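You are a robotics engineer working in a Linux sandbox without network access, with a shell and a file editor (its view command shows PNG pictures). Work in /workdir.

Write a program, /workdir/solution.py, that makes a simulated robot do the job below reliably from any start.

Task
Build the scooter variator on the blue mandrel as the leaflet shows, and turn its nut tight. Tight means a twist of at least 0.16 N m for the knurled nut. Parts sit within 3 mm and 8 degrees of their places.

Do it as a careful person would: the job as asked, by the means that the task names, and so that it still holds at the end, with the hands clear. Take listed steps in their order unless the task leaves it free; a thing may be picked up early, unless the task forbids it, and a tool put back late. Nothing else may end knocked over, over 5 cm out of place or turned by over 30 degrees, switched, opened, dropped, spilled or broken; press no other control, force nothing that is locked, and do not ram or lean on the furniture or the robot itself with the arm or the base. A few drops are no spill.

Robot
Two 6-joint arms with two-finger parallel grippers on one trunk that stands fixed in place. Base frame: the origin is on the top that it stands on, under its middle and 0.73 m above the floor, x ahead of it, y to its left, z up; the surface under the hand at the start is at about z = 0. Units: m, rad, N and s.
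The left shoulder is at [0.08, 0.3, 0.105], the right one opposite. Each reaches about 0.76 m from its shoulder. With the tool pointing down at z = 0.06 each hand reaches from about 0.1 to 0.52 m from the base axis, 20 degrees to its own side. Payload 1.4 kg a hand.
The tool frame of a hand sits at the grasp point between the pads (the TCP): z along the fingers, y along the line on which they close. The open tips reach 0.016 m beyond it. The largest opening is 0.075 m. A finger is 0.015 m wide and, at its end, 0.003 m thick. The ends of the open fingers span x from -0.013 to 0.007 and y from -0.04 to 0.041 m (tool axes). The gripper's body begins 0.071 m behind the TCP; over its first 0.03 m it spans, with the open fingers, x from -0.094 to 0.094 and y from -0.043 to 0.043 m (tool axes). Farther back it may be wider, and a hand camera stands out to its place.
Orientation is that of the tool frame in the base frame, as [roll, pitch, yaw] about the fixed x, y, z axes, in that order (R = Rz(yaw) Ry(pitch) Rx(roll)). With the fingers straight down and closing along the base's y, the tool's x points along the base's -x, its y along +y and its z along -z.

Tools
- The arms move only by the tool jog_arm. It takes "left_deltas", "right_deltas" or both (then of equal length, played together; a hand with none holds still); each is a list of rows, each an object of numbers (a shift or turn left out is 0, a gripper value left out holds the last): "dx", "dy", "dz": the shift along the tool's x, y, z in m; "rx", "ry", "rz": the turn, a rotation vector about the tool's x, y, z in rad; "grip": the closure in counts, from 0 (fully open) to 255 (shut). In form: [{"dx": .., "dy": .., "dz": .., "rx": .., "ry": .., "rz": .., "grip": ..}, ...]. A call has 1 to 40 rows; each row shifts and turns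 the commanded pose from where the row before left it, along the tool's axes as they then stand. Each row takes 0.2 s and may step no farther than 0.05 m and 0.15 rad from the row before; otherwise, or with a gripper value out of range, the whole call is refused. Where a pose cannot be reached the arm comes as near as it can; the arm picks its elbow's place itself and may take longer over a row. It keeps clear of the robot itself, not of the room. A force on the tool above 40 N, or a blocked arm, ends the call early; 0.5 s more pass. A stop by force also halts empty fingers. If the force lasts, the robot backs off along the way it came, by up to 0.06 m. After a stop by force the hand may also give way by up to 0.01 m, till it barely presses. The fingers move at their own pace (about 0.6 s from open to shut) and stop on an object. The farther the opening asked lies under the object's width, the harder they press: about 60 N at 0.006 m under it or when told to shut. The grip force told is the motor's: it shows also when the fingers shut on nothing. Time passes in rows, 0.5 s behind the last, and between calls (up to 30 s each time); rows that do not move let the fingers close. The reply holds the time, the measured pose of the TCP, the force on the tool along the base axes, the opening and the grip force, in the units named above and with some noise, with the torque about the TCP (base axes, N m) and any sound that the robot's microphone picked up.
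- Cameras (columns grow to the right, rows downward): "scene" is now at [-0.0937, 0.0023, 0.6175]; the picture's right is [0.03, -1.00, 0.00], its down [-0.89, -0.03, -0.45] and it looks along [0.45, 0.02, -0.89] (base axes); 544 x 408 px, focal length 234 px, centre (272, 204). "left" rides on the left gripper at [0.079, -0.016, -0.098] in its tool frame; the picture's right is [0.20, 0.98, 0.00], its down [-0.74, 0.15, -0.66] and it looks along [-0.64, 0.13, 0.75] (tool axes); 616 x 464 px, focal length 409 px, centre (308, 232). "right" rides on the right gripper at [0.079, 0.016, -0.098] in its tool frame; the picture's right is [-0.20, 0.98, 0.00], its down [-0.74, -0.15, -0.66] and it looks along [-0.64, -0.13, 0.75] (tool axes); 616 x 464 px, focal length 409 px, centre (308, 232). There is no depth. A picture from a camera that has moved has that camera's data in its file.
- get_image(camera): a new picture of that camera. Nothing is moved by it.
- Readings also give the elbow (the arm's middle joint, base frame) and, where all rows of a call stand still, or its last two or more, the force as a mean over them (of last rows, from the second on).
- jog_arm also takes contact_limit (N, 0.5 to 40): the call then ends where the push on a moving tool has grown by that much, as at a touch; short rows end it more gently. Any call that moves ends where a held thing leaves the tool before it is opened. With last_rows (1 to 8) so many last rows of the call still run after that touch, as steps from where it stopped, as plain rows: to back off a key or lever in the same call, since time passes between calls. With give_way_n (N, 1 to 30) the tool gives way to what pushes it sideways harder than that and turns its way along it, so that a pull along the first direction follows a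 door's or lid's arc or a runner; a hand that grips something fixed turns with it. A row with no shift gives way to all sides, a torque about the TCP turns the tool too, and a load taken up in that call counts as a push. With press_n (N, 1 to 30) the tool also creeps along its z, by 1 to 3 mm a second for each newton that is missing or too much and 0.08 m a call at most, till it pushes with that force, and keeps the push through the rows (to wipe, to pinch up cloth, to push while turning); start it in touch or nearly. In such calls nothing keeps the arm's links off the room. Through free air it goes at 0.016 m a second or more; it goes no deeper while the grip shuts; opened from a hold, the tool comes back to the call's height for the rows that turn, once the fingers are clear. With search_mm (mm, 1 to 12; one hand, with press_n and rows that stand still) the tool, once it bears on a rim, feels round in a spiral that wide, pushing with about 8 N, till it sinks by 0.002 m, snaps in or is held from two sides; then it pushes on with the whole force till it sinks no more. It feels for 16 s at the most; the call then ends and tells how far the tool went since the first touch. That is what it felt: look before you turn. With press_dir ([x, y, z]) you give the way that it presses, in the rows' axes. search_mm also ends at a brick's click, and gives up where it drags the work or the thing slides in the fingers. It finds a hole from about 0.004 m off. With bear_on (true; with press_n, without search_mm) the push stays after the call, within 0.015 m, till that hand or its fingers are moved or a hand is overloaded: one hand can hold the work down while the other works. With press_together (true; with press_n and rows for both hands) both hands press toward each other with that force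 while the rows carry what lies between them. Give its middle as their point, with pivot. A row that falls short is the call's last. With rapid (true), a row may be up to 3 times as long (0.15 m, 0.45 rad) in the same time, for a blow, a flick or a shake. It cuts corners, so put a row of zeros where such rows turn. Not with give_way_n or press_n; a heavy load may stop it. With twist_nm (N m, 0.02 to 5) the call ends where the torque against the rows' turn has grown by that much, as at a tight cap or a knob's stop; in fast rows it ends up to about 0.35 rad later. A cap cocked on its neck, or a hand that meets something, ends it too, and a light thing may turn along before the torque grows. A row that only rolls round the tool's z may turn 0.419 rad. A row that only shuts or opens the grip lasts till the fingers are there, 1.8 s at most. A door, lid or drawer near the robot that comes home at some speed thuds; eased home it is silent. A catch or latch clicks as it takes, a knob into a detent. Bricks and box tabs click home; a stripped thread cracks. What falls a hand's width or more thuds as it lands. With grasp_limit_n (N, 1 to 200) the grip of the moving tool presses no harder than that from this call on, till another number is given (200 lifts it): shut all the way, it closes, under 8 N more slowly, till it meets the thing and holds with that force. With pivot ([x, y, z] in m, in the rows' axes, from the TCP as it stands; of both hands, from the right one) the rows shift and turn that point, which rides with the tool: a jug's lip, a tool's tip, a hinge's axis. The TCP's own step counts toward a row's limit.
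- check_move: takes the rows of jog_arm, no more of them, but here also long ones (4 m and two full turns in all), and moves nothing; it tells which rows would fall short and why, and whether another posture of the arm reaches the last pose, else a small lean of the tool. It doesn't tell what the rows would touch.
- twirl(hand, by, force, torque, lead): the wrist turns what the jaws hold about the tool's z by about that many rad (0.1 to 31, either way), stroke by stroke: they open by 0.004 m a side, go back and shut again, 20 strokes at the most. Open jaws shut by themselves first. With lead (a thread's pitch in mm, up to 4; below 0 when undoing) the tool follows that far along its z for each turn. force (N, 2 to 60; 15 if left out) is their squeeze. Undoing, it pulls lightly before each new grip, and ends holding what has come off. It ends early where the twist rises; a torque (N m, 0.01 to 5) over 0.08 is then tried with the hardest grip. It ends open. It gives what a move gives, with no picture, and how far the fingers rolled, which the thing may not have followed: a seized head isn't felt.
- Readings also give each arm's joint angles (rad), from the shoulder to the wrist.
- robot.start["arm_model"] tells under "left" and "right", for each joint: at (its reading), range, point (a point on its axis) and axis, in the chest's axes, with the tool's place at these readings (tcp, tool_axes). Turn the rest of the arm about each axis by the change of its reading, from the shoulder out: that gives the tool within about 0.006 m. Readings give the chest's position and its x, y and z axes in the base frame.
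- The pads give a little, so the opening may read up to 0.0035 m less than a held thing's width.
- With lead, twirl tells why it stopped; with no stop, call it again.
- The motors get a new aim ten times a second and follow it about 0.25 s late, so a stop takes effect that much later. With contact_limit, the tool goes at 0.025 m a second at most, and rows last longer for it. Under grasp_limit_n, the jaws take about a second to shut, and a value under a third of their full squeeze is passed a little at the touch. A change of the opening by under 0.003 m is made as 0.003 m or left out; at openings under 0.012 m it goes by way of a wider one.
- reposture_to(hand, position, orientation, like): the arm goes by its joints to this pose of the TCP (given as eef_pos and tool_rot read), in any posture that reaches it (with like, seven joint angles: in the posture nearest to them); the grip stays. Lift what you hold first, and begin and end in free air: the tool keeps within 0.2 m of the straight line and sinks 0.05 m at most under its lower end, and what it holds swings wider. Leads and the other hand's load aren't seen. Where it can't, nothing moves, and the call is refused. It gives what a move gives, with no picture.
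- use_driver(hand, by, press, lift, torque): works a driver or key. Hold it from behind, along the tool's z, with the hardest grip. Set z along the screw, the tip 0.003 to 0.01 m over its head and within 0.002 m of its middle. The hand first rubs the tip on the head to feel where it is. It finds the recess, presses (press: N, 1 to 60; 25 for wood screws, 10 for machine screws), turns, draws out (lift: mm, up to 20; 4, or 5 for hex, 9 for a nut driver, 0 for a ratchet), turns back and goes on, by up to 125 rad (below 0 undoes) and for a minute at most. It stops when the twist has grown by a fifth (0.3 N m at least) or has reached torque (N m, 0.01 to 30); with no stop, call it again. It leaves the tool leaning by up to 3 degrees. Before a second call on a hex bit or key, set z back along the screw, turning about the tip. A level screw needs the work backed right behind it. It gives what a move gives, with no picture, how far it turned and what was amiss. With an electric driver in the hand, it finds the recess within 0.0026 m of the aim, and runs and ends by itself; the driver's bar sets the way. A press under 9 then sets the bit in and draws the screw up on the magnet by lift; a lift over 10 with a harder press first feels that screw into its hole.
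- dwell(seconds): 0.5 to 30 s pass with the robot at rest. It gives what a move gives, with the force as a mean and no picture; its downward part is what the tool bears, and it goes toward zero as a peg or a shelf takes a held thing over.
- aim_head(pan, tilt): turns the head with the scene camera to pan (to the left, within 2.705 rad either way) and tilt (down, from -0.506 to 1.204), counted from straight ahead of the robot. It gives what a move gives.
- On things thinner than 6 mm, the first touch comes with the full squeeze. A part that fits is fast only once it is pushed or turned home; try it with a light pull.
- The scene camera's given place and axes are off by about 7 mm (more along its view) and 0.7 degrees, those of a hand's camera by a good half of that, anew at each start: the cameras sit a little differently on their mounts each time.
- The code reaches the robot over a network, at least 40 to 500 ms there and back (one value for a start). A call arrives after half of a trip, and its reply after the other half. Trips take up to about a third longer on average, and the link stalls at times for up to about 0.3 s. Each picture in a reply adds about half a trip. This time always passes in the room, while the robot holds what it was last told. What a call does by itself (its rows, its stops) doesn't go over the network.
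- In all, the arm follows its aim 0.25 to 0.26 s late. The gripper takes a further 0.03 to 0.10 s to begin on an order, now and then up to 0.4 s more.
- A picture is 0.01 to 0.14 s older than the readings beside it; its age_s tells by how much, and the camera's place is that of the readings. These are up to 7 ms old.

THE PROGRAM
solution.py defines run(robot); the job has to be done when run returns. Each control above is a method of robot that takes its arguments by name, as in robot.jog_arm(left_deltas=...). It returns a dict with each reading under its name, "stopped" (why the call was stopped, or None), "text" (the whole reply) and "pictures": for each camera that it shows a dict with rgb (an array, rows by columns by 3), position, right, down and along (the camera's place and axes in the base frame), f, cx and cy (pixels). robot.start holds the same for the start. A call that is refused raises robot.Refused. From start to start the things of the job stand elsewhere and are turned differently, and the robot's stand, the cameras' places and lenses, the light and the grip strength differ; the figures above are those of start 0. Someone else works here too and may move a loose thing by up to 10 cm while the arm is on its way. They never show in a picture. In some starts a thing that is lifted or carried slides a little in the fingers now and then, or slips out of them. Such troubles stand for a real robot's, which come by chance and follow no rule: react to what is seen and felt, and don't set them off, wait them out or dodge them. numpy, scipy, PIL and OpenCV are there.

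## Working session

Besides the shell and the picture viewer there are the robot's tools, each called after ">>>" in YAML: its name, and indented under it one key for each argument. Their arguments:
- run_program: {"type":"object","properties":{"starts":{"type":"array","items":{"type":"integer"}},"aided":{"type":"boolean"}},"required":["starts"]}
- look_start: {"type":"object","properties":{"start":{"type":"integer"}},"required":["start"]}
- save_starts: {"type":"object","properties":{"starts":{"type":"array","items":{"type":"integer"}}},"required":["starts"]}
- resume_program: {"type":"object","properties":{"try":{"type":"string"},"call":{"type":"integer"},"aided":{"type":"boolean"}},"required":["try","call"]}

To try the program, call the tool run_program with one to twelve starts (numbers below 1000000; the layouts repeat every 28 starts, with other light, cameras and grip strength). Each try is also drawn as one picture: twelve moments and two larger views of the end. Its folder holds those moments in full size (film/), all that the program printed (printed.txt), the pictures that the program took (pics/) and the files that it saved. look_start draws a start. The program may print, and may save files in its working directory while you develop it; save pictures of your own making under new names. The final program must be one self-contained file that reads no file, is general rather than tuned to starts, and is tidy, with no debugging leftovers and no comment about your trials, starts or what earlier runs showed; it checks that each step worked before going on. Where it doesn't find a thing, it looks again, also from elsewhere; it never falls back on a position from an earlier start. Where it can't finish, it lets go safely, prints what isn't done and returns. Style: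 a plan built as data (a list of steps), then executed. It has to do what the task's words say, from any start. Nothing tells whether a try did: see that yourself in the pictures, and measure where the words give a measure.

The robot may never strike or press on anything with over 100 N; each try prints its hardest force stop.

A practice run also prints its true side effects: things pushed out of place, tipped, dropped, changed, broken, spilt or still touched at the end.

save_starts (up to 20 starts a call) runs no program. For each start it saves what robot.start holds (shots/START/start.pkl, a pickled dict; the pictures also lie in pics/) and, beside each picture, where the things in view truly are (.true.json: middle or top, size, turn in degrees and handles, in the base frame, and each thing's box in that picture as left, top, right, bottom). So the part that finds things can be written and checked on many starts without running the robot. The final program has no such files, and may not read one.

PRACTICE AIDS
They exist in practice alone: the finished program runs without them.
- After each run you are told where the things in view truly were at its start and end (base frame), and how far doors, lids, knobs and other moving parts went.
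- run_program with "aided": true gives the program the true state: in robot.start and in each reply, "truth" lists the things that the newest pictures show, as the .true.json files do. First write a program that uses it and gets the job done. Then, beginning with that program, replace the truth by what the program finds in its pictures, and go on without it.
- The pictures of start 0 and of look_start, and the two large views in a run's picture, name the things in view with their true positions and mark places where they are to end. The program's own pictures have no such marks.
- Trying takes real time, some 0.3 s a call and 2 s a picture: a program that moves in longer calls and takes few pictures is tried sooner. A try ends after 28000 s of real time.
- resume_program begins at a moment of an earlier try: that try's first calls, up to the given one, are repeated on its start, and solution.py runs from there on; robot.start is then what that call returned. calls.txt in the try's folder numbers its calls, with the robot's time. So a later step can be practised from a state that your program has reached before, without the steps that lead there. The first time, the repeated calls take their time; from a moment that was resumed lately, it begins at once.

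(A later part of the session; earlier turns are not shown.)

```bash
cd /workdir; cat src/l_handle.py src/j_plan.py
```

```text
# ---------------------------------------------------------------- handling things

class Handler(Watcher):
    """Picks parts up, puts them down, and moves them about till the left arm can take them to the mandrel."""

    def __init__(self, robot):
        super().__init__(robot)
        self.needed = []

    def travel(self, arm, tool, stay_above=False):
        arm.travel(arm.joints(tool), self.bench.obstacles(arm.held), stay_above)

    def pick(self, arm, part, plan):
        """Looks at the part from just outside its grip, takes it and lifts it."""
        kind, tool, on_part = part.kind, plan.pick.tool, plan.grip.tool
        part.pose, outside, arm.width = tool @ on_part.inv(), entry(tool, kind), plan.grip.width
        arm.mishaps.append(tool)
        arm.grip(arm.width + OPENING)
        self.travel(arm, tool.shifted(outside))
        for attempt in range(4):
            arm.settle(tool.shifted(outside), side=outside, anew=attempt == 0)
            view = arm.look()
            if part.aloft:
                self.see_stack(view, part)
            self.see_part(part, view)
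            tool = part.pose @ on_part
            error = tool.shifted(outside) - arm.pose()
            if norm(error[:2]) < 2.5 * MM and norm(error[3:]) < 3 * DEG:
                break
        if norm(tool.p - plan.pick.tool.p) > 6 * MM and not is_roomy(arm, tool, arm.width, self.bench.obstacles(part)):
            raise Trouble(f'the {kind.name} has been moved')
        if kind is FIXED_PULLEY:
            tool = tool @ Pose([2 * MM, 0, 0])
        arm.way_out = [tool.shifted(outside)]
        arm.go_straight(tool, 8 * MM)
        note('at grip', (tool - arm.pose()) * 1e3)  #DEV
        arm.settle(tool, (1.5 * MM, 1.5 * MM), tries=5, side=outside, learn=0.1)
        note('at grip', (tool - arm.pose()) * 1e3)  #DEV
        if norm((tool(TIPS) - arm.pose()(TIPS)) * [1, 1, 0.7]) > 4.5 * MM:
            raise Trouble(f'something is in the way at the {kind.name}')
        arm.grip(0)
        meant, got, middle = on_part.inv(), arm.pose().inv() @ part.pose, kind.shape.middle
        twist = np.r_[got(middle) - meant(middle), (got - meant)[3:]] * [1, 0, 1, 0, 1, 0]
        arm.held, arm.in_hand, part.score = part, nudge_about(meant, twist, meant(middle)), 0.0
        note('gap', round(arm.gap * 1e3, 1), arm.width * 1e3)  #DEV
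        if not arm.is_holding():
            raise Trouble(f'the {kind.name} was missed')
        lift = max(35 * MM, SHAFT_TOP + 8 * MM - part.pose.p[2]) if part.aloft else 35 * MM
        arm.way_out, part.aloft = [arm.pose().raised(lift)], False
        arm.go_straight(arm.way_out[0], 7 * MM, learn=0.2)
        arm.way_out, arm.mishaps = [], arm.mishaps[:-1]
        self.see_hold(arm, arm.look(), first=True)

    def place_for_held(self, arm, *goals):
        """How to put the held part down at the first of these goals that allows it."""
        obstacles = self.bench.obstacles(arm.held)
        for goal in goals:
            place = plan_place(arm, arm.hold(), goal, obstacles)
            if place.tool:
                return place
        raise Trouble(f'the {arm.held.kind.name} is held askew')

    def let_go(self, arm, lift, back=()):
        """Opens the fingers and takes them away, first through these joint readings; the part is yet to be seen."""
        part = arm.held
        arm.grip(arm.width + (OPENING if back else LET_GO))
        part.lost, arm.held = True, None
        if back:
            arm.follow(back)
        tool = arm.pose().shifted(entry(arm.pose(), part.kind) * (part.kind is FIXED_PULLEY))
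        arm.way_out = [tool, *arm.way_out[-1:]]
        if part.kind is FIXED_PULLEY:
            arm.go_straight(tool, 7 * MM)
        arm.go_straight(tool.raised(lift), 10 * MM)
        arm.way_out = []

    def put_down(self, arm, *goals):
        part, place = arm.held, self.place_for_held(arm, *goals)
        self.travel(arm, place.tool.raised(goals[0].lift))
        arm.settle(place.tool.raised(goals[0].lift), (3 * MM, 3 * MM), tries=1)
        self.see_hold(arm, arm.look())
        place = self.place_for_held(arm, narrowed(goals[0], place.part), *goals)
        arm.go_straight(place.tool.raised(place.spare + 8 * MM), 8 * MM, learn=0.2)
        arm.go_straight(place.tool.raised(place.spare), 4 * MM)
        note('put down', (arm.pose() - place.tool) * 1e3)  #DEV
        part.pose, part.staged = part.kind.settled(arm.pose() @ arm.in_hand), True
        self.let_go(arm, goals[0].lift)
        self.see_part(part, arm.look())

    def lay_aside(self, arm):
        """Puts the held part down on a free place, in the best attitude that its hold allows."""
        goals = [list(self.staging_goals(arm.held.kind, spot)) for spot in self.free_spots(arm.held, arm)]
        if not goals:
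            raise Trouble(f'there is no room for the {arm.held.kind.name}')
        self.put_down(arm, *itertools.chain(*zip(*goals)))

    # ------------------------------------------------ moving parts to better places

    def free_spots(self, part, arm):
        """Roomy places on the bench that this arm and the left one reach well, away from those that must stay free."""
        ground = self.bench.ground
        room = cKDTree(self.bench.obstacles(part)[:, :2]).query(ground)[0] - part.kind.shape.radius
        far = np.array([norm(ground - one.base[:2]) for one in (self.left, arm)])
        cost = (1.5 * fade(room, 0.1, 0.02) + 3 * fade(room, 0.03, 0.012) + 9 * (room < 0.012)
                + np.minimum((abs(far - 0.3) / 0.15).max(0) ** 2, 4) + 9 * (norm(ground - part.middle[:2]) < 0.03)
                + sum(9 * (norm(ground - place[:2]) < 0.14) for place in self.needed))
        for _ in range(5):
            if cost.min() < 9:
                spot = ground[cost.argmin()]
                cost = cost + 9 * (norm(ground - spot) < 0.05)
                yield spot

    def staging_goals(self, kind, spot, grip=None):
        """Ways to lay the part there: ready for this grip, as it is fitted, so that it tips so, or any way that is left."""
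        outward = bearing(spot - self.left.base[:2])
        yaws = [rot_z(outward + (turn + half) * DEG) for turn in (0, -20, 20, -40, 40) for half in (0, 180)]
        tilts = [exp([*axis, 0]) for axis in ring(14 * DEG, 4)]
        upright = [yaw @ kind.usual[0] for yaw in yaws]
        ready = [R for R in upright if grip and picks(self.left, kind, kind.resting(R, spot), grip)[0].min() < 0.4]
        for attitudes in (ready or upright, upright, [yaw @ tilt @ kind.usual[0] for yaw in yaws for tilt in tilts],
                          [yaw @ R for yaw in yaws for R in kind.usual[1:] + kind.rare if R is not OVERTURNED]):
            if attitudes:
                yield Goal(alike(kind, [kind.resting(R, spot) for R in attitudes]), 36 * MM)

    def staging_plan(self, part, grip):
        obstacles = self.bench.obstacles(part)
        arms = [arm for arm in self.arms if arm.bench_tint is not None and can_pick(arm, part.kind, part.pose, obstacles)]
        for level in range(4):
            options = []
            for arm in arms:
                for spot in self.free_spots(part, arm):
                    goal = next(itertools.islice(self.staging_goals(part.kind, spot, grip), level, None), None)
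                    plan = goal and plan_move(arm, part.kind, part.pose, goal, obstacles)
                    if plan:
                        options.append((plan.cost + 0.3 * (arm is self.right), arm, plan, goal))
                        break
            if options:
                return min(options, key=lambda option: option[0])[1:]
        return None

    def stage(self, part, grip=None):
        """Moves a part to where the left arm can take it well, with this grip; tells whether there was a way to."""
        found = part.kind is not FIXED_PULLEY and self.staging_plan(part, grip)
        if not found:
            return False
        arm, plan, goal = found
        note('stage', part.kind.name, arm.name, part.kind.grips.index(plan.grip), round(plan.cost, 2), plan.place.spare, part.pose.p * 1e3, plan.place.tool.p * 1e3)  #DEV
        if arm is self.right:
            self.left.park(self.bench.obstacles())
        self.pick(arm, part, plan)
        self.put_down(arm, narrowed(goal, plan.place.part), goal)
        if arm is self.right:
            arm.park(self.bench.obstacles())
        return True

    def make_room(self):
        """Moves away, while the stack is still low, the small parts that it would shut in later."""
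        loose = [part for part in self.bench.parts if part.kind in KIT and not part.fitted]
        foot = self.surveyed.p
        later = np.r_[self.bench.obstacles(*loose), column(foot, foot + 0.07 * UP, 0.055),
                      column(foot, foot + 0.105 * UP, 0.046)]
        for part in loose:
            if part.kind in (ROLLER, RAMP_PLATE, SLIDE, SPACER, NUT) and not part.staged and norm(part.middle - foot) < 0.22:
                if not any(can_pick(arm, part.kind, part.pose, later, 1.2) for arm in self.arms):
                    self.stage(part)

    def hindrance(self, part, goal):
        """The loose part that is most in the way of taking this one to its goal."""
        loose = [other for other in self.bench.parts if other.kind in KIT and not other.fitted and other is not part]
        plan = plan_move(self.left, part.kind, part.pose, goal, self.bench.obstacles(part, *loose))
        if not plan or not loose:
            return None
        q = self.left.joints(plan.pick.tool.shifted(entry(plan.pick.tool, part.kind) / 2))
        self.needed = [plan.pick.tool([-0.03, 0, -0.06])]
        gap = plan.grip.width + OPENING
        return min(loose, key=lambda other: self.left.clearance(q, gap, other.pose(other.kind.shape.skin)))

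    def prepare(self, kind, goal):
        """A loose part of this kind and the plan that takes it to the goal; parts are moved about till there is one."""
        for attempt in range(5):
            parts = [part for part, _ in self.caught(kind)[:1]] or self.bench.all(kind, False)
            parts.sort(key=lambda part: (not part.staged, norm(part.middle - self.left.base)))
            best = plainest_place(self.left, kind, goal, nearby(self.bench.obstacles(*parts), goal.poses.p[0]))
            for part in parts:
                patient = attempt < 2 and part.is_usual() and (not part.staged or kind is SLIDE)
                limit = max(1.35, best.cost + 0.45) if patient else 3.0
                plan = plan_move(self.left, kind, part.pose, goal, self.bench.obstacles(part), limit)
                if plan:
                    self.needed = []
                    return part, plan
            if not any(self.stage(part, best.grip) for part in parts):
                for part in parts:
                    part.staged = True
                    if not plan_move(self.left, kind, part.pose, goal, self.bench.obstacles(part)):
                        other = self.hindrance(part, goal)
                        if other and self.stage(other):
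                            break
        raise lost(parts[0], 'cannot be taken to its place')

    # ------------------------------------------------ after a trouble

    def withdraw(self, arm):
        """Takes the hand out of whatever it is in, and finds out whether it still holds its part."""
        arm.read(self.robot.dwell(seconds=1))
        if arm.held and not arm.is_holding():
            arm.held.pose, arm.held.lost = arm.pose() @ arm.in_hand, True
            arm.held = None
        if arm.way_out and not arm.held:
            arm.grip(min(arm.gap, arm.width) + LET_GO)
        while arm.way_out:
            arm.go_straight(arm.way_out.pop(0), 8 * MM)

    def recover(self):
        """Frees the hands and looks again at the place of the trouble, till all parts are known once more."""
        places = [arm.pose().p for arm in self.arms if arm.pose().p[2] < 0.2]
        for arm in self.arms:
            self.withdraw(arm)
            if arm.held and arm.held.kind is not FIXED_PULLEY:
                self.lay_aside(arm)
        if not self.mandrel or self.left.held:
            return
        self.right.park(self.bench.obstacles())
        self.left.grip(0)
        gone = [part for part in self.bench.parts if part.lost or part.aloft]
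        for part in gone:
            part.lost, part.fitted = True, False
        places = [part.middle for part in gone] or places
        if any(norm((place - self.surveyed.p)[:2]) < 0.08 for place in places):
            views = self.stack_views()
            places = [part.middle for part in gone if not (views and self.find_on_stack(part, views))]
        self.bench.parts = [part for part in self.bench.parts if not part.lost]
        try:
            for place in places:
                self.look_round(place)
            self.look_for_missing()
        finally:
            self.bench.parts += [part for part in gone if part.lost and part.kind in self.bench.missing()]

    def clear_hands(self):
        """Puts down whatever is held and takes the hands away."""
        for arm in self.arms:
            for action in (self.withdraw, lambda one: one.held and self.lay_aside(one),
                           lambda one: one.park(self.bench.obstacles(one.held))):
                try:
                    action(arm)
                except Trouble as trouble:
                    print(f'While clearing the hands: {trouble}.')
# ---------------------------------------------------------------- choosing grips

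Hold = namedtuple('Hold', 'cost tool spare part', defaults=(None,))
Plan = namedtuple('Plan', 'cost grip pick place')
Goal = namedtuple('Goal', 'poses lift drop', defaults=(12 * MM,))
HAND_CORNERS = np.concatenate([hull.corners for hull in HAND])
OPENING, LET_GO = 12 * MM, 6 * MM


def narrowed(goal, pose):
    return goal._replace(poses=Pose.stack([pose]))


def entry(tool, kind):
    """The shift from a grip to where the open fingers are clear of the part."""
    if kind is FIXED_PULLEY:
        return -unit(tool.R[..., 2] * [1, 1, 0]) * 20 * MM
    return (min(kind.shape.height, 20 * MM) + 12 * MM) * UP


def strain(arm, tools, shifts):
    """How awkward these tool poses, and the same shifted, are for the arm; infinite where it cannot take them."""
    joints = [arm.joints(tools.shifted(shift)) for shift in shifts]
    leeway = np.min([arm.leeway(q) for q in joints], 0)
    cost = 0.4 * fade(leeway, 0.25, 0.0) + 0.04 * abs(joints[0][..., 5]) + 0.1 * abs(joints[0][..., 4] - np.pi / 2)
    for mishap in arm.mishaps:
        cost = cost + 0.6 * (norm(tools.p - mishap.p) < 20 * MM) * fade((tools.R * mishap.R).sum((-1, -2)), 2.3, 3)
    low = tools.p[..., 2] + (tools.R[..., 2, :] @ HAND_CORNERS.T).min(-1) < 3 * MM
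    elbow = np.min([q[..., 2] for q in joints], 0)
    return np.where((leeway > 0.0) & (elbow > 0.62) & ~low, cost + 0.5 * fade(elbow, 0.9, 0.4), np.inf)


def best_hold(arm, costs, tools, judge, limit):
    """The cheapest of the tool poses, once the judge has added its cost (and any spare height) to each."""
    best = Hold(limit, None, 0.0)
    for k in np.argsort(costs):
        if costs[k] >= best.cost:
            break
        cost, spare = judge(tools[k])
        if costs[k] + cost < best.cost and not arm.is_barred(tools[k]):
            best = Hold(costs[k] + cost, tools[k], spare)
    return best


def crowding(room):
    return 0.5 * fade(room, 4 * MM, 0.8 * MM) if room > 0.8 * MM else np.inf


def is_roomy(arm, tool, width, obstacles):
    q = arm.joints(tool)
    return arm.leeway(q) > 0 and arm.clearance(q, width + OPENING, obstacles) > 0


def nearby(obstacles, place):
    return obstacles[norm(obstacles[:, :2] - place[:2]) < 0.33]


def plan_place(arm, grip, goal, obstacles, limit=np.inf):
    """How to put the part, held with this grip, at one of the goal's poses; it may be let go a little above."""
    def judge(tool):
        for spare in np.array([0, 1.5, 3, 5, 8, 12, 17, 23]) * MM:
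            if spare <= goal.drop:
                room = arm.clearance(arm.joints(tool.raised(spare)), grip.width + LET_GO, obstacles)
                if room > 0.8 * MM:
                    above = (arm.clearance(arm.joints(tool.raised(goal.lift * share)), grip.width + LET_GO, obstacles)
                             for share in (0.35, 0.7, 1))
                    return crowding(min(room, *above)) + spare / 0.02, spare
        return np.inf, 0.0

    tools = goal.poses @ grip.tool
    best = best_hold(arm, strain(arm, tools, (0, goal.lift * UP)), tools, judge, limit)
    return best._replace(part=best.tool and best.tool @ grip.tool.inv())


def plainest_place(arm, kind, goal, obstacles):
    """The best of the plain grips for putting a part at the goal, as a plan without a pick."""
    best = Plan(3.0, None, None, None)
    for grip in kind.grips:
        if grip.cost < 0.3 and (place := plan_place(arm, grip, goal, obstacles, best.cost - grip.cost)).tool:
            best = Plan(grip.cost + place.cost, grip, None, place)
    return best


def picks(arm, kind, pose, grip):
    """The strains and the tool poses of all the ways to take a part with this grip."""
    tools = pose @ kind.likenesses @ grip.tool
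    return strain(arm, tools, (0, entry(tools, kind), 35 * MM * UP)), tools


def plan_pick(arm, kind, pose, grip, obstacles, limit=np.inf):
    """How to take a part with this grip; the part's own skin is among the obstacles."""
    def judge(tool):
        q, outside = arm.joints(tool), arm.joints(tool.shifted(entry(tool, kind)))
        room = arm.clearance(q, grip.width + OPENING, obstacles)
        if room > 0.8 * MM and arm.clearance(q, grip.width + 5 * MM, obstacles) > 0:
            return crowding(min(room, arm.clearance(outside, grip.width + OPENING, obstacles) - 2 * MM)), 0.0
        return np.inf, 0.0

    return best_hold(arm, *picks(arm, kind, pose, grip), judge, limit)


def can_pick(arm, kind, pose, obstacles, limit=np.inf):
    around = nearby(np.r_[obstacles, pose(kind.shape.skin)], pose.p)
    return any(plan_pick(arm, kind, pose, grip, around, limit - grip.cost).tool for grip in kind.grips)


def plan_move(arm, kind, pose, goal, obstacles, limit=3.0):
    """The best way for this arm to take a part from its pose to the goal; None if there is none."""
    around_pick = nearby(np.r_[obstacles, pose(kind.shape.skin)], pose.p)
    around_place = nearby(obstacles, goal.poses.p.mean(0))
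    places = [strain(arm, goal.poses @ grip.tool, (0, goal.lift * UP)).min() for grip in kind.grips]
    least = [grip.cost + picks(arm, kind, pose, grip)[0].min() + place for grip, place in zip(kind.grips, places)]
    best = Plan(limit, None, None, None)
    for k in np.argsort(least):
        if least[k] >= best.cost - 0.05:
            break
        grip = kind.grips[k]
        pick = plan_pick(arm, kind, pose, grip, around_pick, best.cost - grip.cost - places[k])
        place = pick.tool and plan_place(arm, grip, goal, around_place, best.cost - grip.cost - pick.cost)
        if place and place.tool:
            best = Plan(grip.cost + pick.cost + place.cost, grip, pick, place)
    return best if best.grip else None
```

```bash
cd /workdir; cat src/c_kinds.py src/d_arm.py
```

```text
# ---------------------------------------------------------------- the parts

SHAFT_TOP = 0.13
SIDEWAYS, OVERTURNED = rot_x(90 * DEG), rot_x(180 * DEG)
Grip = namedtuple('Grip', 'tool width cost')


def grips(width, centre, closing, approach, pitches, depths, cost=0.0):
    """Grips across a width (mm) at a centre. They pitch about the closing line; the tips reach a depth past the centre."""
    axes = np.c_[np.cross(closing, approach), closing, approach]
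    return [Grip(Pose(np.multiply(centre, MM), axes @ rot_y(-pitch * DEG)) @ Pose([0, 0, (depth - 15.5) * MM]),
                 width * MM, cost + 0.004 * abs(pitch - pitches[0]) + 0.06 * abs(depth - depths[0]))
            for pitch in pitches for depth in depths]


def from_above(width, height, depths, closing=(0, 1, 0), cost=0.0):
    return grips(width, (0, 0, height), closing, -UP, (20, 10, 0, 30, 40, 50, -10, -20, -30, -40), depths, cost)


def when_lying(width, height):
    """Slanted grips by which a ring that lies on its side can be set upright."""
    return [grip for side in (1, -1)
            for grip in grips(width, (0, 0, height), (0, 1, 0), -UP, side * np.array([55, 65, 75]), (3,), 0.5)]


def all_round(width, centre, closing, depths, cost):
    """Grips from every side that is square to the closing line."""
    return [grip for pitch in range(0, 360, 15)
            for grip in grips(width, centre, closing, np.roll(closing, 1), (pitch,), depths, cost)]


def fin_grip(pitch):
    """A grip across three fins of the fixed pulley; the fingers' straight edges slant in under its rim."""
    axes = rot_y(-(90 + pitch) * DEG)
    return Grip(Pose([0.0492, 0, 0.009], axes) @ Pose([-0.008, 0, -0.0045]), 0.0445, 0.04 * abs(pitch - 47))


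class Kind:
    """A sort of part.

    It looks the same when it is turned by its period about z, and also overturned if it is reversible.
    It is mostly found in one of its usual attitudes, but may fall into a rare one.
    It lies at one of its heights (mm), and weighs about so many newtons.
    """

    def __init__(self, name, shape, colour, grips=(), period=0, reversible=False, usual=(np.eye(3),), rare=(),
                 heights=(0,), weight=0.2):
        self.name, self.shape, self.colour, self.grips, self.period = name, shape.done(), colour, grips, period * DEG
        self.usual, self.rare, self.heights, self.weight = usual, rare, np.multiply(heights, MM), weight
        self.large = shape.radius > 30 * MM
        self.likenesses = Pose.stack([self.centred(rot_z(angle * DEG) @ flip).shifted(shape.middle)
                                      for angle in np.arange(0, 360, period or 10)
                                      for flip in (np.eye(3), OVERTURNED)[:1 + reversible]])

    def centred(self, R):
        return Pose(-R @ self.shape.middle, R)

    def resting(self, R, xy=(0, 0), height=0.0):
        """The pose in which it lies with these axes on a level support."""
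        pose = self.centred(R)
        return pose.shifted([*xy, height - pose(self.shape.points)[:, 2].min()])

    def settled(self, pose):
        """The pose into which it tips on the bench when it is let go."""
        ups = [R[2] @ like for R in self.usual + self.rare for like in self.likenesses.R]
        up = pose.R @ max(ups, key=lambda up: pose.R[2] @ up)
        return self.resting(exp(unit(np.cross(up, UP)) * angle_between(up, UP)) @ pose.R, pose(self.shape.middle)[:2])

    def stances(self, attitudes, xy, heights):
        step = min(15 * DEG, 3 * MM / self.shape.radius)
        return [self.resting(rot_z(yaw) @ R, xy, height) for R in attitudes for height in heights for yaw in
                np.arange(0, self.period + 1e-6 if abs(R[2, 2]) > 0.5 else 2 * np.pi if self.period else np.pi, step)]


def tube(bore, radius, height, chamfer, sort=Shape):
    return sort(int(radius) + 2).turned((bore, 0, height), (radius - chamfer, 0, height),
                                        (radius, chamfer, height - chamfer))


MANDREL = Kind('mandrel', Shape(57).turned(
    (0, 0, 130), (5.05, 0, 130), (5.05, 0, 127.2), (5.9, 0, 127.2), (5.9, 0, 110), (6.95, 0, 108.3), (6.95, 0, 42.4),
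    (15, 0, 42.4), (15, 0, 25), (53, 0, 25), (55, 0, 23)), 'blue')
FIXED_PULLEY = Kind(
    'fixed pulley', Shape(56).turned((7.15, 9, 21), (12, 9, 21), (54, 9, 11.5)).prism(box(26, 52, 1.2), 0, 9, 15), 'grey',
    [fin_grip(pitch) for pitch in (47, 43, 51, 55, 59)], period=24, heights=(25, 0), weight=2.9)
SHIM = Kind('shim', tube(7.4, 12, 4, 0.1), 'gold', from_above(24, 2, (4, 2.5, 1)), reversible=True, heights=(15, 0))
BOSS = Kind('boss', tube(7.2, 12, 34, 0.8), 'grey', from_above(24, 23, (8,)) + when_lying(24, 21), reversible=True,
            rare=(SIDEWAYS,), weight=0.7)
SLIDING_PULLEY = Kind(
    'sliding pulley', Shape(56).turned((12.2, 0, 32), (16, 0.8, 32), (17, 1, 31), (17, 1, 12.5), (43, 6.6, 12.5),
                                       (43, 6.6, 30.7), (45.5, 7.2, 30.7), (45.5, 7.2, 12.3), (54, 9, 12.3))
    .prism([(16.2, 0), (40.6, -14.1), (43, 0), (40.6, 14.1)], 12.5, 22, 6)
    .prism(box(32, 42.5, 8.1), 12.5, np.array([12.6, 24, 24, 12.6]), 6, 30 * DEG)
    .prism(box(36, 44, 1.9), 12.5, 46.5, 3), 'grey',
    [grip for angle in range(0, 120, 10) for grip in from_above(34, 28, (3,), rot_z(angle * DEG)[:, 1])], period=120,
    weight=2.8)
ROLLER = Kind(
    'roller', tube(2.3, 10, 15, 0.8, Barrel).circle(7, 0).circle(7, 15), 'orange',
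    grips(15, (0, 0, 7.5), UP, (1, 0, 0), (0,), (-1, 0.5, -2.5)) + grips(15, (0, 0, 7.5), UP, (1, 0, 0), (0,), (-4.5,), 0.8)
    + [grip for pitch in range(0, 180, 10) for grip in grips(20, (0, 0, 7.5), (0, 1, 0), -UP, (pitch,), (4, 2), 0.6)],
    reversible=True, usual=(SIDEWAYS, np.eye(3)), heights=(0, 7))
RAMP_PLATE = Kind(
    'ramp plate', Shape(43).turned((7.1, 0, 18), (13, 0, 18)).prism(notched_disc(41.6, 29.6, 7.05), 5, 7.5).circle(13, 7.5),
    'gold', [grip for angle in range(0, 120, 10) for grip in from_above(26, 14, (4, 2), rot_z(angle * DEG)[:, 1])],
    period=120, weight=1.0)
SLIDE_FACE = [(9.5, 17), (9.5, 8), (6.5, 8), (6.5, 1.2), (5.3, 0), (3.55, 0), (2.35, 1.2)]
SLIDE = Kind(
    'slide', Shape(13).prism(slotted(-6, 5.8, 9.5, -0.5, 2.35), 8, 17, edges=False)
    .prism(slotted(-6, 5.8, 6.5, -0.5, 2.35), 1.2, 8, edges=False)
    .traced([(-6, 0, 17), (-6, 9.5, 17), (5.8, 9.5, 17), (5.8, 2.35, 17), (-0.5, 2.35, 17), (-0.5, 0, 17)],
            [(5.8, y, z) for y, z in SLIDE_FACE + [(2.35, 17)]], [(-6, y, z) for y, z in SLIDE_FACE + [(0, 1.4)]],
            [(-6, 9.5, 8), (5.8, 9.5, 8)], [(-6, 6.5, 1.2), (5.8, 6.5, 1.2)],
            [(-0.5, 2.35, 17), (-0.5, 2.35, 1.4), (-0.5, 0, 1.4)]), 'white',
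    [grip for side in (1, -1) for grip in from_above(19, 12.5, (2.5, 1), (0, side, 0))
     + all_round(19, (0, 0, 12), (0, side, 0), (0,), 0.5) + all_round(12, (0, 0, 10), (side, 0, 0), (2, 0), 1.0)]
    + [grip for angle in (17, -17, 163, -163) for grip in from_above(21.5, 12.5, (2.5,), rot_z(angle * DEG)[:, 1], 1.4)],
    period=360, rare=(OVERTURNED, rot_y(90 * DEG), rot_y(-90 * DEG), SIDEWAYS, SIDEWAYS.T))
SPACER = Kind('spacer', tube(7.5, 13, 10, 0.3), 'grey', from_above(26, 5.5, (4, 2)) + when_lying(26, 7), reversible=True,
              rare=(SIDEWAYS,))
NUT = Kind('nut', tube(6, 16, 14, 0.8), 'grey', from_above(32, 8, (5, 3)) + when_lying(32, 9), reversible=True,
           rare=(SIDEWAYS,), weight=0.6)

PULLEY_REST = Kind('pulley rest', Shape(33).turned((0, 0, 44), (7, 0, 44), (7, 0, 25), (19, 0, 25), (19, 0, 8), (32, 0, 8)),
                   'wood')
SHIM_REST = Kind('shim rest', Shape(30).prism(box(-22, 22, 18), 0, 3).prism(box(-4.5, 4.5, 18), 3, 15), 'wood', period=180)
RACK = Kind('rack', Shape(82).prism(box(-72, 72, 36), 0, 8).prism(np.add(box(-72, 72, 2), (0, 10)), 8, 10, 2)
            .prism(np.add(box(-72, 72, 2), (0, 30)), 8, 10, 2), 'wood', period=180)

KIT = {MANDREL: 1, SLIDING_PULLEY: 1, FIXED_PULLEY: 1, RAMP_PLATE: 1, ROLLER: 6, SHIM: 1, NUT: 1, SPACER: 1, BOSS: 1,
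       SLIDE: 3}


class Part:
    """A thing on the bench. It may be fitted to the stack, staged for the left arm, caught aloft on the stack, or lost."""

    def __init__(self, kind, pose):
        self.kind, self.pose, self.score = kind, pose, 0.0
        self.fitted = self.staged = self.aloft = self.lost = False

    @property
    def middle(self):
        return self.pose(self.kind.shape.middle)

    def support(self):
        """The height of the usual support that it lies on."""
        lowest = self.pose(self.kind.shape.points)[:, 2].min()
        return self.kind.heights[abs(self.kind.heights - lowest).argmin()]

    def is_usual(self):
        return any(self.pose.R[2] @ (R[2] @ like) > 0.9 for R in self.kind.usual for like in self.kind.likenesses.R)
# ---------------------------------------------------------------- the arms

JOINTS_LOW = np.array([-2.583, -1.536, 0.035, -1.536, 0.25, -2.059])
JOINTS_HIGH = np.array([3.019, 2.059, 3.054, 1.536, 2.89, 2.059])
UPPER_ARM, FOREARM, FOREARM_BEND, WRIST_LINK = 0.264, np.hypot(0.245, 0.06), np.arctan2(0.06, 0.245), 0.074
LINKS = np.array([UPPER_ARM, FOREARM, WRIST_LINK])
WRIST_TO_TCP = np.array([0.044, 0.0, 0.1663])
JOINT_PLAY = np.array([0.007, 0.017, 0.018, 0.021, 0.019, 0.014])
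USUAL_LAG = np.array([[-8, 0, -21, -24, -16, -14], [7, 5, 14, 23, 16, 13]]) * 1e-3
LAG_BY_REACH = np.array([[0, -23, 0, 0, 0, 0], [0, 12.5, 0, 0, 0, 0]]) * 1e-3
STIFFNESS = np.array([80, 80, 80, 10, 10, 10])
SAG = np.array([[0, 5, 0, 0, 0, 0], [0, 2.8, 3.2, 0, 0, 0], [0, 1.4, 1.7, 4.5, 0, 0]]) * 1e-3
WIDEST = 0.075

TIPS = np.array([0.0, 0.0, 0.012])
FINGER_TIP = Hull(block((-6.7, 7.1), (0, 2), (15.5,)), block((-28, 7.3), (0, 6.3), (-13.5,)))
FINGER = Hull(block((-28, 7.3), (0, 6.3), (-13.5,)), block((-62, 7.4), (1, 22.5), (-52,)),
              block((-80, 7.4), (2, 25), (-71,)))
FINGER_ROOM = Hull(FINGER.corners / MM, block((-28, 7.3), (-4.5,), (-17,)), block((-80, 7.4), (-4.5,), (-71,)))
HAND = [Hull(block((-94, 8), (-46, 46), (-100, -71)), block((-84, -60), (-46, 46), (-57,))),
        Hull(drum(35, (-200, -100), -44, 8)), Hull(block((-15, 102), (-32, 32), (-125, -92)))]
ROBOT_BODY = np.concatenate([
    column((0.007, 0, 0.004), (0.007, 0, 0.012), 0.056), column((0.007, 0, 0), (-0.16, 0, 0.6), 0.032),
    *(column((0.06, y, 0), (0.06, y, 0.14), 0.05) for y in (0.3, -0.3)),
    *(column((0.06, y - 0.07, 0.004), (0.06, y + 0.07, 0.004), 0.04) for y in (0.3, -0.3))])


def link_angles(q):
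    """How far the upper arm, the forearm and the wrist's link lean from plumb."""
    return np.cumsum(q[..., 1:4], -1) - [0, FOREARM_BEND, 0]


def sag(q):
    """How far the joints give under the arm's weight."""
    return np.sin(link_angles(q)) @ SAG


def lifted(q, by):
    """Joint readings with the shoulder raised by this angle."""
    return np.clip(q - by * np.array([0, 1, -0.25, 0, 0, 0]), JOINTS_LOW + 0.1, JOINTS_HIGH - 0.1)


def row(a, b):
    """The row of jog_arm that leads from one pose to another."""
    return dict(zip(('dx', 'dy', 'dz', 'rx', 'ry', 'rz'), (a.inv() @ b - Pose()).tolist()))


class Arm:
    """One arm: its kinematics, corrected by the calibration, and moves that make up for the joints' friction."""

    def __init__(self, robot, name):
        self.robot, self.name = robot, name
        self.side = 1 if name == 'left' else -1
        self.base = np.array([0.06, 0.3 * self.side, 0.0])
        self.offsets, self.shift = np.zeros(6), np.zeros(3)
        self.lag = USUAL_LAG
        self.read(robot.start)
        self.command = self.first_joints = self.q
        self.given_mount = self.nominal(self.q).inv() @ camera_pose(robot.start['pictures'][name])
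        self.mount = self.rough_mount = self.given_mount
        self.bench_tint = None
        self.held = self.in_hand = self.width = None
        self.way_out, self.mishaps = [], []

    def links(self, q):
        """The places of the shoulder, the elbow, the forearm's end and the wrist."""
        angles = link_angles(q)
        r, z = np.cumsum([0.02, *LINKS * np.sin(angles)]), np.cumsum([0.105, *LINKS * np.cos(angles)])
        return self.base + np.c_[r * np.cos(q[0]), -self.side * r * np.sin(q[0]), z]

    def nominal(self, q):
        R = (rot_z(-self.side * q[0]) @ rot_y(q[1] + q[2] + q[3] - np.pi) @ rot_x(self.side * (q[4] - np.pi / 2))
             @ rot_z(self.side * q[5]) @ DOWN)
        return Pose(self.links(q)[-1] + R @ WRIST_TO_TCP, R)

    def nominal_joints(self, pose):
        """The joint angles for a pose or an array of poses; NaN where the arm is too short."""
        wrist = pose.p - pose.R @ WRIST_TO_TCP - self.base
        heading = bearing(wrist)
        c, s, axes = np.cos(heading)[..., None], np.sin(heading)[..., None], pose.R @ DOWN
        ahead, aside = c * axes[..., 0, :] + s * axes[..., 1, :], c * axes[..., 1, :] - s * axes[..., 0, :]
        pitch = np.arctan2(ahead[..., 2], axes[..., 2, 2]) + np.pi
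        r = norm(wrist[..., :2]) - 0.02 - WRIST_LINK * np.sin(pitch)
        z = wrist[..., 2] - 0.105 - WRIST_LINK * np.cos(pitch)
        cosine = (r * r + z * z - UPPER_ARM ** 2 - FOREARM ** 2) / (2 * UPPER_ARM * FOREARM)
        bend = np.arccos(np.where(abs(cosine) < 0.97, cosine, np.nan))
        shoulder = np.arctan2(r, z) - np.arctan2(FOREARM * np.sin(bend), UPPER_ARM + FOREARM * np.cos(bend))
        elbow = bend + FOREARM_BEND
        return np.stack([-self.side * heading, shoulder, elbow, pitch - shoulder - elbow,
                         np.pi / 2 - self.side * np.arcsin(np.clip(aside[..., 2], -1, 1)),
                         self.side * np.arctan2(aside[..., 0], aside[..., 1])], -1)

    def pose(self, q=None):
        """Where the tool truly is at these readings."""
        q = self.q if q is None else q
        return self.nominal(q + self.offsets + sag(q)).shifted(self.shift)

    def joints(self, pose):
        q = self.nominal_joints(pose.shifted(-self.shift)) - self.offsets
        return q - sag(q)

    @staticmethod
    def leeway(q):
        """How far the joints are from where they cannot go.

        That is past their limits, with the camera against the forearm, or with the wrist over the shoulder.
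        """
        limits = (np.minimum(q - JOINTS_LOW, JOINTS_HIGH - q) - JOINT_PLAY).min(-1)
        camera = np.max([1.62 - abs(q[..., 5]), 1.05 - q[..., 3], (q[..., 4] - np.pi / 2) * np.sign(q[..., 5]) + 0.12], 0)
        wrist_out = 0.02 + np.sin(link_angles(q)) @ LINKS
        return np.nan_to_num(np.min([limits, camera, 5 * (wrist_out - 0.05)], 0), nan=-1.0)

    def read(self, reply):
        """Takes over the readings; the tool's pose tells the joints more finely than their own angles do."""
        self.gap, self.angles = reply[self.name + '_finger_gap'], list(reply[self.name + '_joint angles'])
        axes = Rotation.from_euler('xyz', reply[self.name + '_tool_rot']).as_matrix()
        fine, coarse = self.nominal_joints(Pose(reply[self.name + '_eef_pos'], axes)), np.delete(self.angles, 2)
        self.q = fine if abs(fine - coarse).max() < 0.03 else coarse

    def rows(self, commands):
        """Rows of jog_arm that lead through these joint commands, and the command at the end of each."""
        rows, ends, last = [], [], self.command
        for command in commands:
            for count in itertools.count(1):
                between = np.linspace(last, command, count + 1)
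                steps = [row(self.nominal(a), self.nominal(b)) for a, b in zip(between, between[1:])]
                if (norm(np.reshape([list(step.values()) for step in steps], (-1, 2, 3))) < (0.048, 0.145)).all():
                    break
            rows += steps
            ends += list(between[1:])
            last = command
        return rows, ends

    def check(self, rows):
        return self.robot.check_move(**{self.name + '_deltas': rows[:40]})['text']

    def send(self, commands, **options):
        """Plays the commands; a stop that was asked for by an option is told in the reply, any other is a trouble."""
        rows, ends = self.rows(commands)
        for first in range(0, len(rows), 40):
            reply = self.robot.jog_arm(**{self.name + '_deltas': rows[first:first + 40]}, **options)
            self.read(reply)
            self.command = ends[first:first + 40][-1]
            if reply['stopped'] or 'out of reach' in reply['text']:
                self.command = self.q
                if 'commanded pose is now' not in reply['text']:
                    self.anchor()
                if 'amount asked' in (reply['stopped'] or ''):
                    break
                raise Trouble(f"the {self.name} arm stopped: {reply['stopped'] or 'out of reach'}")
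        if self.held and not self.is_holding():
            raise Trouble(f'the {self.held.kind.name} has slipped out')
        return reply

    def anchor(self):
        """Makes sure that the robot's commanded pose is the one that is reckoned with here."""
        pose = self.nominal(self.command)
        try:
            self.read(self.robot.reposture_to(hand=self.name, position=pose.p.tolist(), like=self.angles,
                                              orientation=Rotation.from_matrix(pose.R).as_euler('xyz').tolist()))
        except self.robot.Refused as refusal:
            print(f'The {self.name} arm keeps its aim: {refusal}')

    def is_holding(self):
        return self.width - 5 * MM < self.gap < self.width + 4 * MM

    def burden(self, q):
        """How much farther the soft joints must be told to go to bear the held part."""
        if not self.held:
            return np.zeros(6)
        middle = self.in_hand(self.held.kind.shape.middle)
        rises = np.array([self.nominal(q + step)(middle)[2] for step in 1e-4 * np.eye(6)]) - self.nominal(q)(middle)[2]
        return self.held.kind.weight * rises / 1e-4 / STIFFNESS

    def lags(self, q):
        """By how much the commands have to lead the joints downward and upward; the shoulder's friction grows with reach."""
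        return self.lag + LAG_BY_REACH * np.sin(link_angles(q)[:2]).sum() + self.burden(q)

    def commands(self, path):
        """Commands that lead each joint in the way that it has to go, or leave it stuck; and these ways."""
        commands, ways, last = [], np.zeros(6), self.q
        for q in path:
            moving = abs(q - last) > 0.0015
            ways, last = np.where(moving, np.sign(q - last), ways), np.where(moving, q, last)
            down, up = self.lags(q)
            commands.append(np.clip(q + (up + down) / 2 + ways * (up - down) / 2, JOINTS_LOW + 0.004, JOINTS_HIGH - 0.004))
        return commands, ways

    def follow(self, path, learn=0.0, rest=2, **options):
        """Moves through these joint readings; a short move through free air may teach the lags."""
        commands, ways = self.commands(path)
        before = self.q, self.command, self.lag.copy()  #DEV
        reply = self.send(commands + commands[-1:] * rest, **options)
        joints(sys._getframe(1).f_code.co_name, self, before, path, commands, ways, learn, self.burden(path[-1]))  #DEV
        surprise = learn * np.clip(path[-1] - self.q, -0.01, 0.01)
        self.lag = np.clip(self.lag + np.where([ways < 0, ways > 0], surprise, 0), USUAL_LAG - 0.012, USUAL_LAG + 0.012)
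        return reply

    def line(self, goal, step):
        """The joint readings along a straight way to the goal."""
        here = self.pose()
        twist = goal - here
        count = int(max(norm(twist[:3]) / step, norm(twist[3:]) / 0.08)) + 1
        path = self.joints(Pose.stack([here.nudged(twist * k / count) for k in range(1, count + 1)]))
        if self.leeway(path).min() < -0.03:
            raise Trouble(f'the {self.name} arm cannot reach')
        return list(path)

    def go_straight(self, goal, step=10 * MM, **options):
        return self.follow(self.line(goal, step), **options)

    def settle(self, goal, within=(1.2 * MM, 1.2 * MM), point=TIPS, tries=6, side=UP, anew=False, learn=0.25):
        """Lands the joints that are off, again and again, till a point of the tool reads as at the goal.

        The joints stick and slip, so each backs off and comes anew, as the tool comes from that side.
        The tolerances are those along the arm and across it.
        """
        q = self.joints(goal)
        if self.leeway(q) < -0.03:
            raise Trouble(f'the {self.name} arm cannot reach')
        descent = np.nan_to_num(q - self.joints(goal.shifted(6 * MM * unit(side))))
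        ways = np.where(abs(descent) > 1e-3, np.sign(descent), 1)
        for attempt in range(tries):
            error = (goal(point) - self.pose()(point)) @ rot_z(-self.side * q[0])
            askew = (abs(q - self.q) > 0.012) | (anew and attempt == 0)
            along, across = abs(error[0]) > within[0] or abs(error[2]) > 1.5 * MM, abs(error[1]) > within[1]
            off = askew | np.array([across, along, along, along, across, across])
            if not off.any():
                break
            if attempt == 3:
                self.anchor()
            back = np.where(off, q - ways * np.maximum(abs(descent), 0.01), self.q)
            self.follow([back, back, np.where(off, q, self.q)], learn)

    def grip(self, gap, **options):
        counts = int(np.clip(round(255 * (1 - gap / WIDEST)), 0, 255))
        self.read(self.robot.jog_arm(**{self.name + '_deltas': [{'grip': counts}]}, **options))

    def picture(self):
        return self.robot.get_image(camera=self.name)['pictures'][self.name]

    def look(self):
        return View(self.picture(), self)

    def clearance(self, q, gap, obstacles, load=None):
        """The room, up to 30 mm, between the obstacle points or the bench and the arm with its load (hull, in hand)."""
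        tool = self.pose(q)
        near = (obstacles - tool.p) @ tool.R
        near = near[(near[:, 2] < (0.14 if load else 0.046)) & (abs(near[:, :2]) < 0.135).all(1)]
        beside = near[(abs(near[:, 1]) < gap / 2 + 0.055) & (near[:, 0] < 0.037) & (near[:, 2] < 0.046)]
        beside[:, 1] = abs(beside[:, 1]) - gap / 2
        behind = near[near[:, 2] < -0.04]
        rooms = [30 * MM]
        for hull, points, allowance, reach in ([(FINGER_TIP, beside, 0, gap / 2), (FINGER_ROOM, beside, 0.7 * MM, gap / 2)]
                                               + [(hull, behind, 4 * MM, 0) for hull in HAND]):
            lowest = tool.p[2] + min((hull.corners * [1, side, 1] + [0, side * reach, 0]).dot(tool.R[2]).min()
                                     for side in (1, -1))
            rooms.append(min(hull.distance(points), lowest) - allowance)
        if load:
            hull, in_hand = load
            rooms += [hull.distance(in_hand.inv()(near)), (tool @ in_hand)(hull.corners)[:, 2].min()]
        links = self.links(q + self.offsets)[1:] + self.shift
        high = obstacles[obstacles[:, 2] > links[:, 2].min() - 0.07]
        return min(rooms + [min(distance_to_line(high, a, b), b[2]) - 0.04 for a, b in zip(links, links[1:])])

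    def is_barred(self, tool):
        """Tells whether the robot keeps the hand from this pose or its surroundings, as too near to its own body."""
        q = self.joints(tool)
        body, links = tool.inv()(ROBOT_BODY), self.links(q)[1:]
        room = min([hull.distance(body) for hull in HAND + [FINGER]]
                   + [distance_to_line(ROBOT_BODY, a, b) - 0.04 for a, b in zip(links, links[1:])])
        if room > 60 * MM and q[2] < 2.3:
            return False
        way = [*np.linspace(self.command, lifted(q, 0.5), 6), lifted(q, 0.25)]
        poses = [*map(self.nominal, way)] + [self.nominal(q).shifted([*xy, -3 * MM]) for xy in ring(8 * MM, 6)]
        short = re.search(r'short: row ([\d, ]+)', self.check([row(a, b) for a, b in zip(poses, poses[1:])]))
        return bool(short) and int(short[1].split(',')[-1]) >= len(way)

    def hold(self):
        return Grip(self.in_hand.inv(), self.width, 0)

    def load(self):
        return self.held and (self.held.kind.shape.hull, self.in_hand)

    def sweep(self, a, b, step):
        """Joint readings from a to b, no more than about a step apart at any point of the hand."""
        poses = [self.pose(q) for q in np.linspace(a, b, 5)]
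        length = sum(max(norm((y - x)[:3]), 0.27 * norm((y - x)[3:])) for x, y in zip(poses, poses[1:]))
        return list(np.linspace(a, b, int(length / step) + 2)[1:])

    def detours(self, a, b):
        """Lists of joint readings to pass on the way from a to b, the plainest first."""
        yield []
        for by in (0.15, 0.3, 0.5, 0.8):
            yield from ([lifted((a + b) / 2, 1.5 * by)], [lifted(a, by)], [lifted(b, by)],
                        [lifted(a, by), lifted(b, by)])
        chance = np.random.default_rng(0)
        for _ in range(150):
            yield [lifted(q + chance.normal(0, 0.25, 6), chance.uniform(0, 0.9)) for q in (a, b)]

    def room(self, q, obstacles):
        return self.clearance(q, self.gap, obstacles, self.load())

    def way_up(self, q, obstacles, enough):
        """Joint readings from these straight upward, as far as that gains room and till there is enough."""
        if self.leeway(q) < -0.03:
            raise Trouble(f'the {self.name} arm cannot reach')
        path, room = [q], self.room(q, obstacles)
        for height in np.arange(1, 9) * 10 * MM:
            higher = self.joints(self.pose(q).raised(height))
            if room > enough or self.leeway(higher) < 0 or (more := self.room(higher, obstacles)) < room - MM:
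                break
            path, room = path + [higher], more
        return path

    def cross(self, goal, obstacles):
        """Goes to these joint readings on a way that keeps clear of the obstacles; tells whether there is one."""
        ends = [(self.pose(q), self.room(q, obstacles)) for q in (self.q, goal)]
        leeway = min(0.0, self.leeway(self.q), self.leeway(goal)) - 0.02

        def is_clear(q):
            here = self.pose(q)
            need = min(18 * MM, *(has - 1.5 * MM + 0.12 * norm(here.p - end.p) for end, has in ends))
            return self.leeway(q) >= leeway and self.room(q, obstacles) >= need

        for vias in self.detours(self.q, goal):
            legs = list(zip([self.q] + vias, vias + [goal]))
            if all(is_clear(q) for a, b in legs for q in self.sweep(a, b, 15 * MM)):
                path = [q for a, b in legs for q in self.sweep(a, b, 34 * MM) + [b]]
                path[-2] = 0.8 * path[-1] + 0.2 * (path[-3] if len(path) > 2 else self.q)
                if 'every row' in self.check(self.rows(self.commands(path)[0])[0]):
                    self.follow(path)
                    self.anchor()
                    return True
        return False

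    def travel(self, goal, obstacles, stay_above=False):
        """Goes to these joint readings; where there is little room, it leaves upward and arrives from above."""
        for enough in (10 * MM, 26 * MM):
            down = self.way_up(goal, obstacles, enough)[::-1]
            up = self.way_up(self.q, obstacles, enough)[1:] if self.leeway(self.q) > 0 else []
            if up:
                self.follow(up)
            if self.cross(down[0], obstacles):
                break
        else:
            raise Trouble(f'the {self.name} arm finds no free way')
        if down[1:] and not stay_above:
            self.settle(self.pose(down[0]), (2 * MM, 2 * MM), tries=2)
            self.follow(down[1:])

    def posture(self, heading, radius, height, lean):
        """The joint readings for a tool that leans outward at this place."""
        return self.joints(Pose(self.base + rot_z(heading) @ [radius, 0, height], rot_z(heading) @ rot_y(-lean) @ DOWN))

    def rise(self):
        """Lifts the hand straight up from where it starts."""
        self.anchor()
        out = self.pose().p - self.base
        self.go_straight(self.pose(self.posture(bearing(out), norm(out[:2]), 0.24, 35 * DEG)), 20 * MM)

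    def park(self, obstacles):
        q = self.posture(self.side * 50 * DEG, 0.27, 0.3, 40 * DEG)
        if abs(q - self.q).max() > 0.1:
            self.travel(q, obstacles)

    def viewpoint(self, target, distance, heading, tilt, roll):
        """The joint readings at which the camera sees the target past the fingers, along a ray tilted from plumb."""
        ray = unit(self.mount.R @ [0, -0.27, 1])
        across = unit(np.cross(ray, [1, 0, 0]))
        in_tool = np.c_[np.cross(across, ray), across, ray]
        ahead = bearing(target - self.base)
        in_room = rot_z(ahead + heading) @ rot_y(-tilt) @ rot_z(roll - heading) @ DOWN
        R = in_room @ in_tool.T
        return self.joints(Pose(target - distance * in_room[:, 2] - R @ self.mount.p, R))
```

```bash
cd /workdir; awk 'NR>=1' runs/027_start114/notes.txt | grep -n "===== 7" ; grep -n "" runs/027_start114/notes.txt | sed -n '/===== 7/,/===== 8/p' | cut -c1-170 | head -60; ls runs/027_start114/ov | sed -n '1,400p' | tr '\n' ' ' | cut -c1-3000
```

```text
134:[348 430] ===== 7 put in roller 1 of 6
134:[348 430] ===== 7 put in roller 1 of 6
135:[351 430] plan roller 0 0.67 0.0 [0.4 0.2 2.3 1.2 1.5 0.1] [-0.2  0.1  1.8  1.1  1.6  0.4]
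136:[362 452] part roller 0.67 85 [-1.2 -0.3 -1.1  0.5 -0.1  2.8]
137:[363 454] at grip [ 1.2 -0.3  0.  -1.  -3.5 -2.1]
138:[363 454] at grip [ 1.2 -0.3  0.  -1.  -3.5 -2.1]
139:[364 455] gap 0.0 15.0
140:[364 455] TROUBLE the roller was missed
141:[463 584] review ramp plate 0.77 [0.1 0.9 0.3]
142:[463 584] review spacer 0.78 [0.2 1.6 0.3]
143:[463 584] review nut 0.67 [-0.1 -0.5 -1.5]
144:[463 584] review slide 0.53 [ 0.1  0.2 -0.8]
145:[463 584] review roller 0.6 [-0.1  0.9 -0.1]
146:[463 584] review slide 0.51 [-0.7 -0.8 -0.7]
147:[463 584] review roller 0.58 [ 0.2 -0.1 -1.1]
148:[463 584] review roller 0.41 [-0.7 -1.7  0.6]
149:[463 584] stock roller [109.3 274.3   9.7] 0.48 True
150:[466 584] plan roller 0 0.54 0.0 [ 0.5 -0.   2.3  1.   1.5  0.3] [-0.2  0.1  1.8  1.1  1.6  0.4]
151:[476 606] part roller 0.57 86 [ 0.9  0.5 -1.4  0.2 -0.   1.3]
152:[477 608] at grip [ 0.2 -0.6  0.1 -3.9 -3.  -2.2]
153:[477 608] at grip [ 0.2 -0.6  0.1 -3.9 -3.  -2.2]
154:[478 609] gap 13.9 15.0
155:[480 611] hold roller 0.6 39 [ 0.5  0.2 -2.  -0.7  0.  -0.5]
156:[484 622] hold roller 0.43 39 [-0.2  0.4  0.4  0.4  0.   1.1]
157:[484 622] stack  0.5 853 [-1.1  1.1  0.2  0.1  0.3  0. ]
158:[484 622] aim [ -0.4  -0.5 -28.4] 1.1
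159:[493 634] stack  0.48 895 [-0.5 -0.8  0.2  0.3  0.2 -0.1]
160:[493 634] aim [ 0.9 -2.4 -1.5] 0.2
161:[496 638] stack  0.47 917 [-0.1 -0.5  0.4  0.4  0.1  0.1]
162:[496 638] aim [0.5 0.6 0.6] 0.5
163:[497 640] sink 2 [ 0.2  2.  -0.5  5.8 -4.8  2.2] [6.1, -0.3, 3.6]
164:[500 644] stack  0.48 898 [-0.4 -0.3  0.9  0.3  0.1  1.4]
165:[500 644] seated roller 0.47 23 [-0.1 -0.2 -0.6 -1.2 -1.   0.2]
166:[501 646] ===== 8 put in roller 2 of 6
0128_search.jpg 0128_search.pkl 0135_part.jpg 0135_part.pkl 0143_stack.jpg 0143_stack.pkl 0150_part.jpg 0150_part.pkl 0154_hold.jpg 0154_hold.pkl 0160_hold.jpg 0160_hold.pkl 0169_hold.jpg 0169_hold.pkl 0177_hold.jpg 0177_hold.pkl 0191_seated.jpg 0191_seated.pkl 0191_stack.jpg 0191_stack.pkl 0238_part.jpg 0238_part.pkl 0242_hold.jpg 0242_hold.pkl 0246_hold.jpg 0246_hold.pkl 0246_stack.jpg 0246_stack.pkl 0253_hold.jpg 0253_hold.pkl 0253_stack.jpg 0253_stack.pkl 0264_seated.jpg 0264_seated.pkl 0264_stack.jpg 0264_stack.pkl 0281_part.jpg 0281_part.pkl 0285_hold.jpg 0285_hold.pkl 0290_hold.jpg 0290_hold.pkl 0290_stack.jpg 0290_stack.pkl 0293_hold.jpg 0293_hold.pkl 0293_stack.jpg 0293_stack.pkl 0299_hold.jpg 0299_hold.pkl 0299_stack.jpg 0299_stack.pkl 0311_seated.jpg 0311_seated.pkl 0311_stack.jpg 0311_stack.pkl 0323_stack.jpg 0323_stack.pkl 0329_part.jpg 0329_part.pkl 0333_hold.jpg 0333_hold.pkl 0337_hold.jpg 0337_hold.pkl 0340_hold.jpg 0340_hold.pkl 0347_seated.jpg 0347_seated.pkl 0347_stack.jpg 0347_stack.pkl 0362_part.jpg 0362_part.pkl 0476_part.jpg 0476_part.pkl 0480_hold.jpg 0480_hold.pkl 0484_hold.jpg 0484_hold.pkl 0484_stack.jpg 0484_stack.pkl 0493_stack.jpg 0493_stack.pkl 0496_stack.jpg 0496_stack.pkl 0500_seated.jpg 0500_seated.pkl 0500_stack.jpg 0500_stack.pkl 0511_part.jpg 0511_part.pkl 0515_hold.jpg 0515_hold.pkl 0519_hold.jpg 0519_hold.pkl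 0519_stack.jpg 0519_stack.pkl 0523_stack.jpg 0523_stack.pkl 0531_stack.jpg 0531_stack.pkl 0533_stack.jpg 0533_stack.pkl 0537_seated.jpg 0537_seated.pkl 0537_stack.jpg 0537_stack.pkl 0549_part.jpg 0549_part.pkl 0556_hold.jpg 0556_hold.pkl 0561_hold.jpg 0561_hold.pkl 0561_stack.jpg 0561_stack.pkl 0564_hold.jpg 0564_hold.pkl 0564_stack.jpg 0564_stack.pkl 0569_seated.jpg 0569_seated.pkl 0569_stack.jpg 0569_stack.pkl 0579_part.jpg 0579_part.pkl 0583_hold.jpg 0583_hold.pkl 0588_hold.jpg 0588_hold.pkl 0588_stack.jpg 0588_stack.pkl 0593_stack.jpg 0593_stack.pkl 0595_stack.jpg 0595_stack.pkl 0599_seated.jpg 0599_seated.pkl 0599_stack.jpg 0599_stack.pkl 0611_part.jpg 0611_part.pkl 0617_hold.jpg 0617_hold.pkl 0622_hold.jpg 0622_hold.pkl 0622_stack.jpg 0622_stack.pkl 0629_hold.jpg 0629_hold.pkl 0629_stack.jpg 0629_stack.pkl 0632_hold.jpg 0632_hold.pkl 0632_stack.jpg 0632_stack.pkl 0637_seated.jpg 0637_seated.pkl 0637_stack.jpg 0637_stack.pkl 
```

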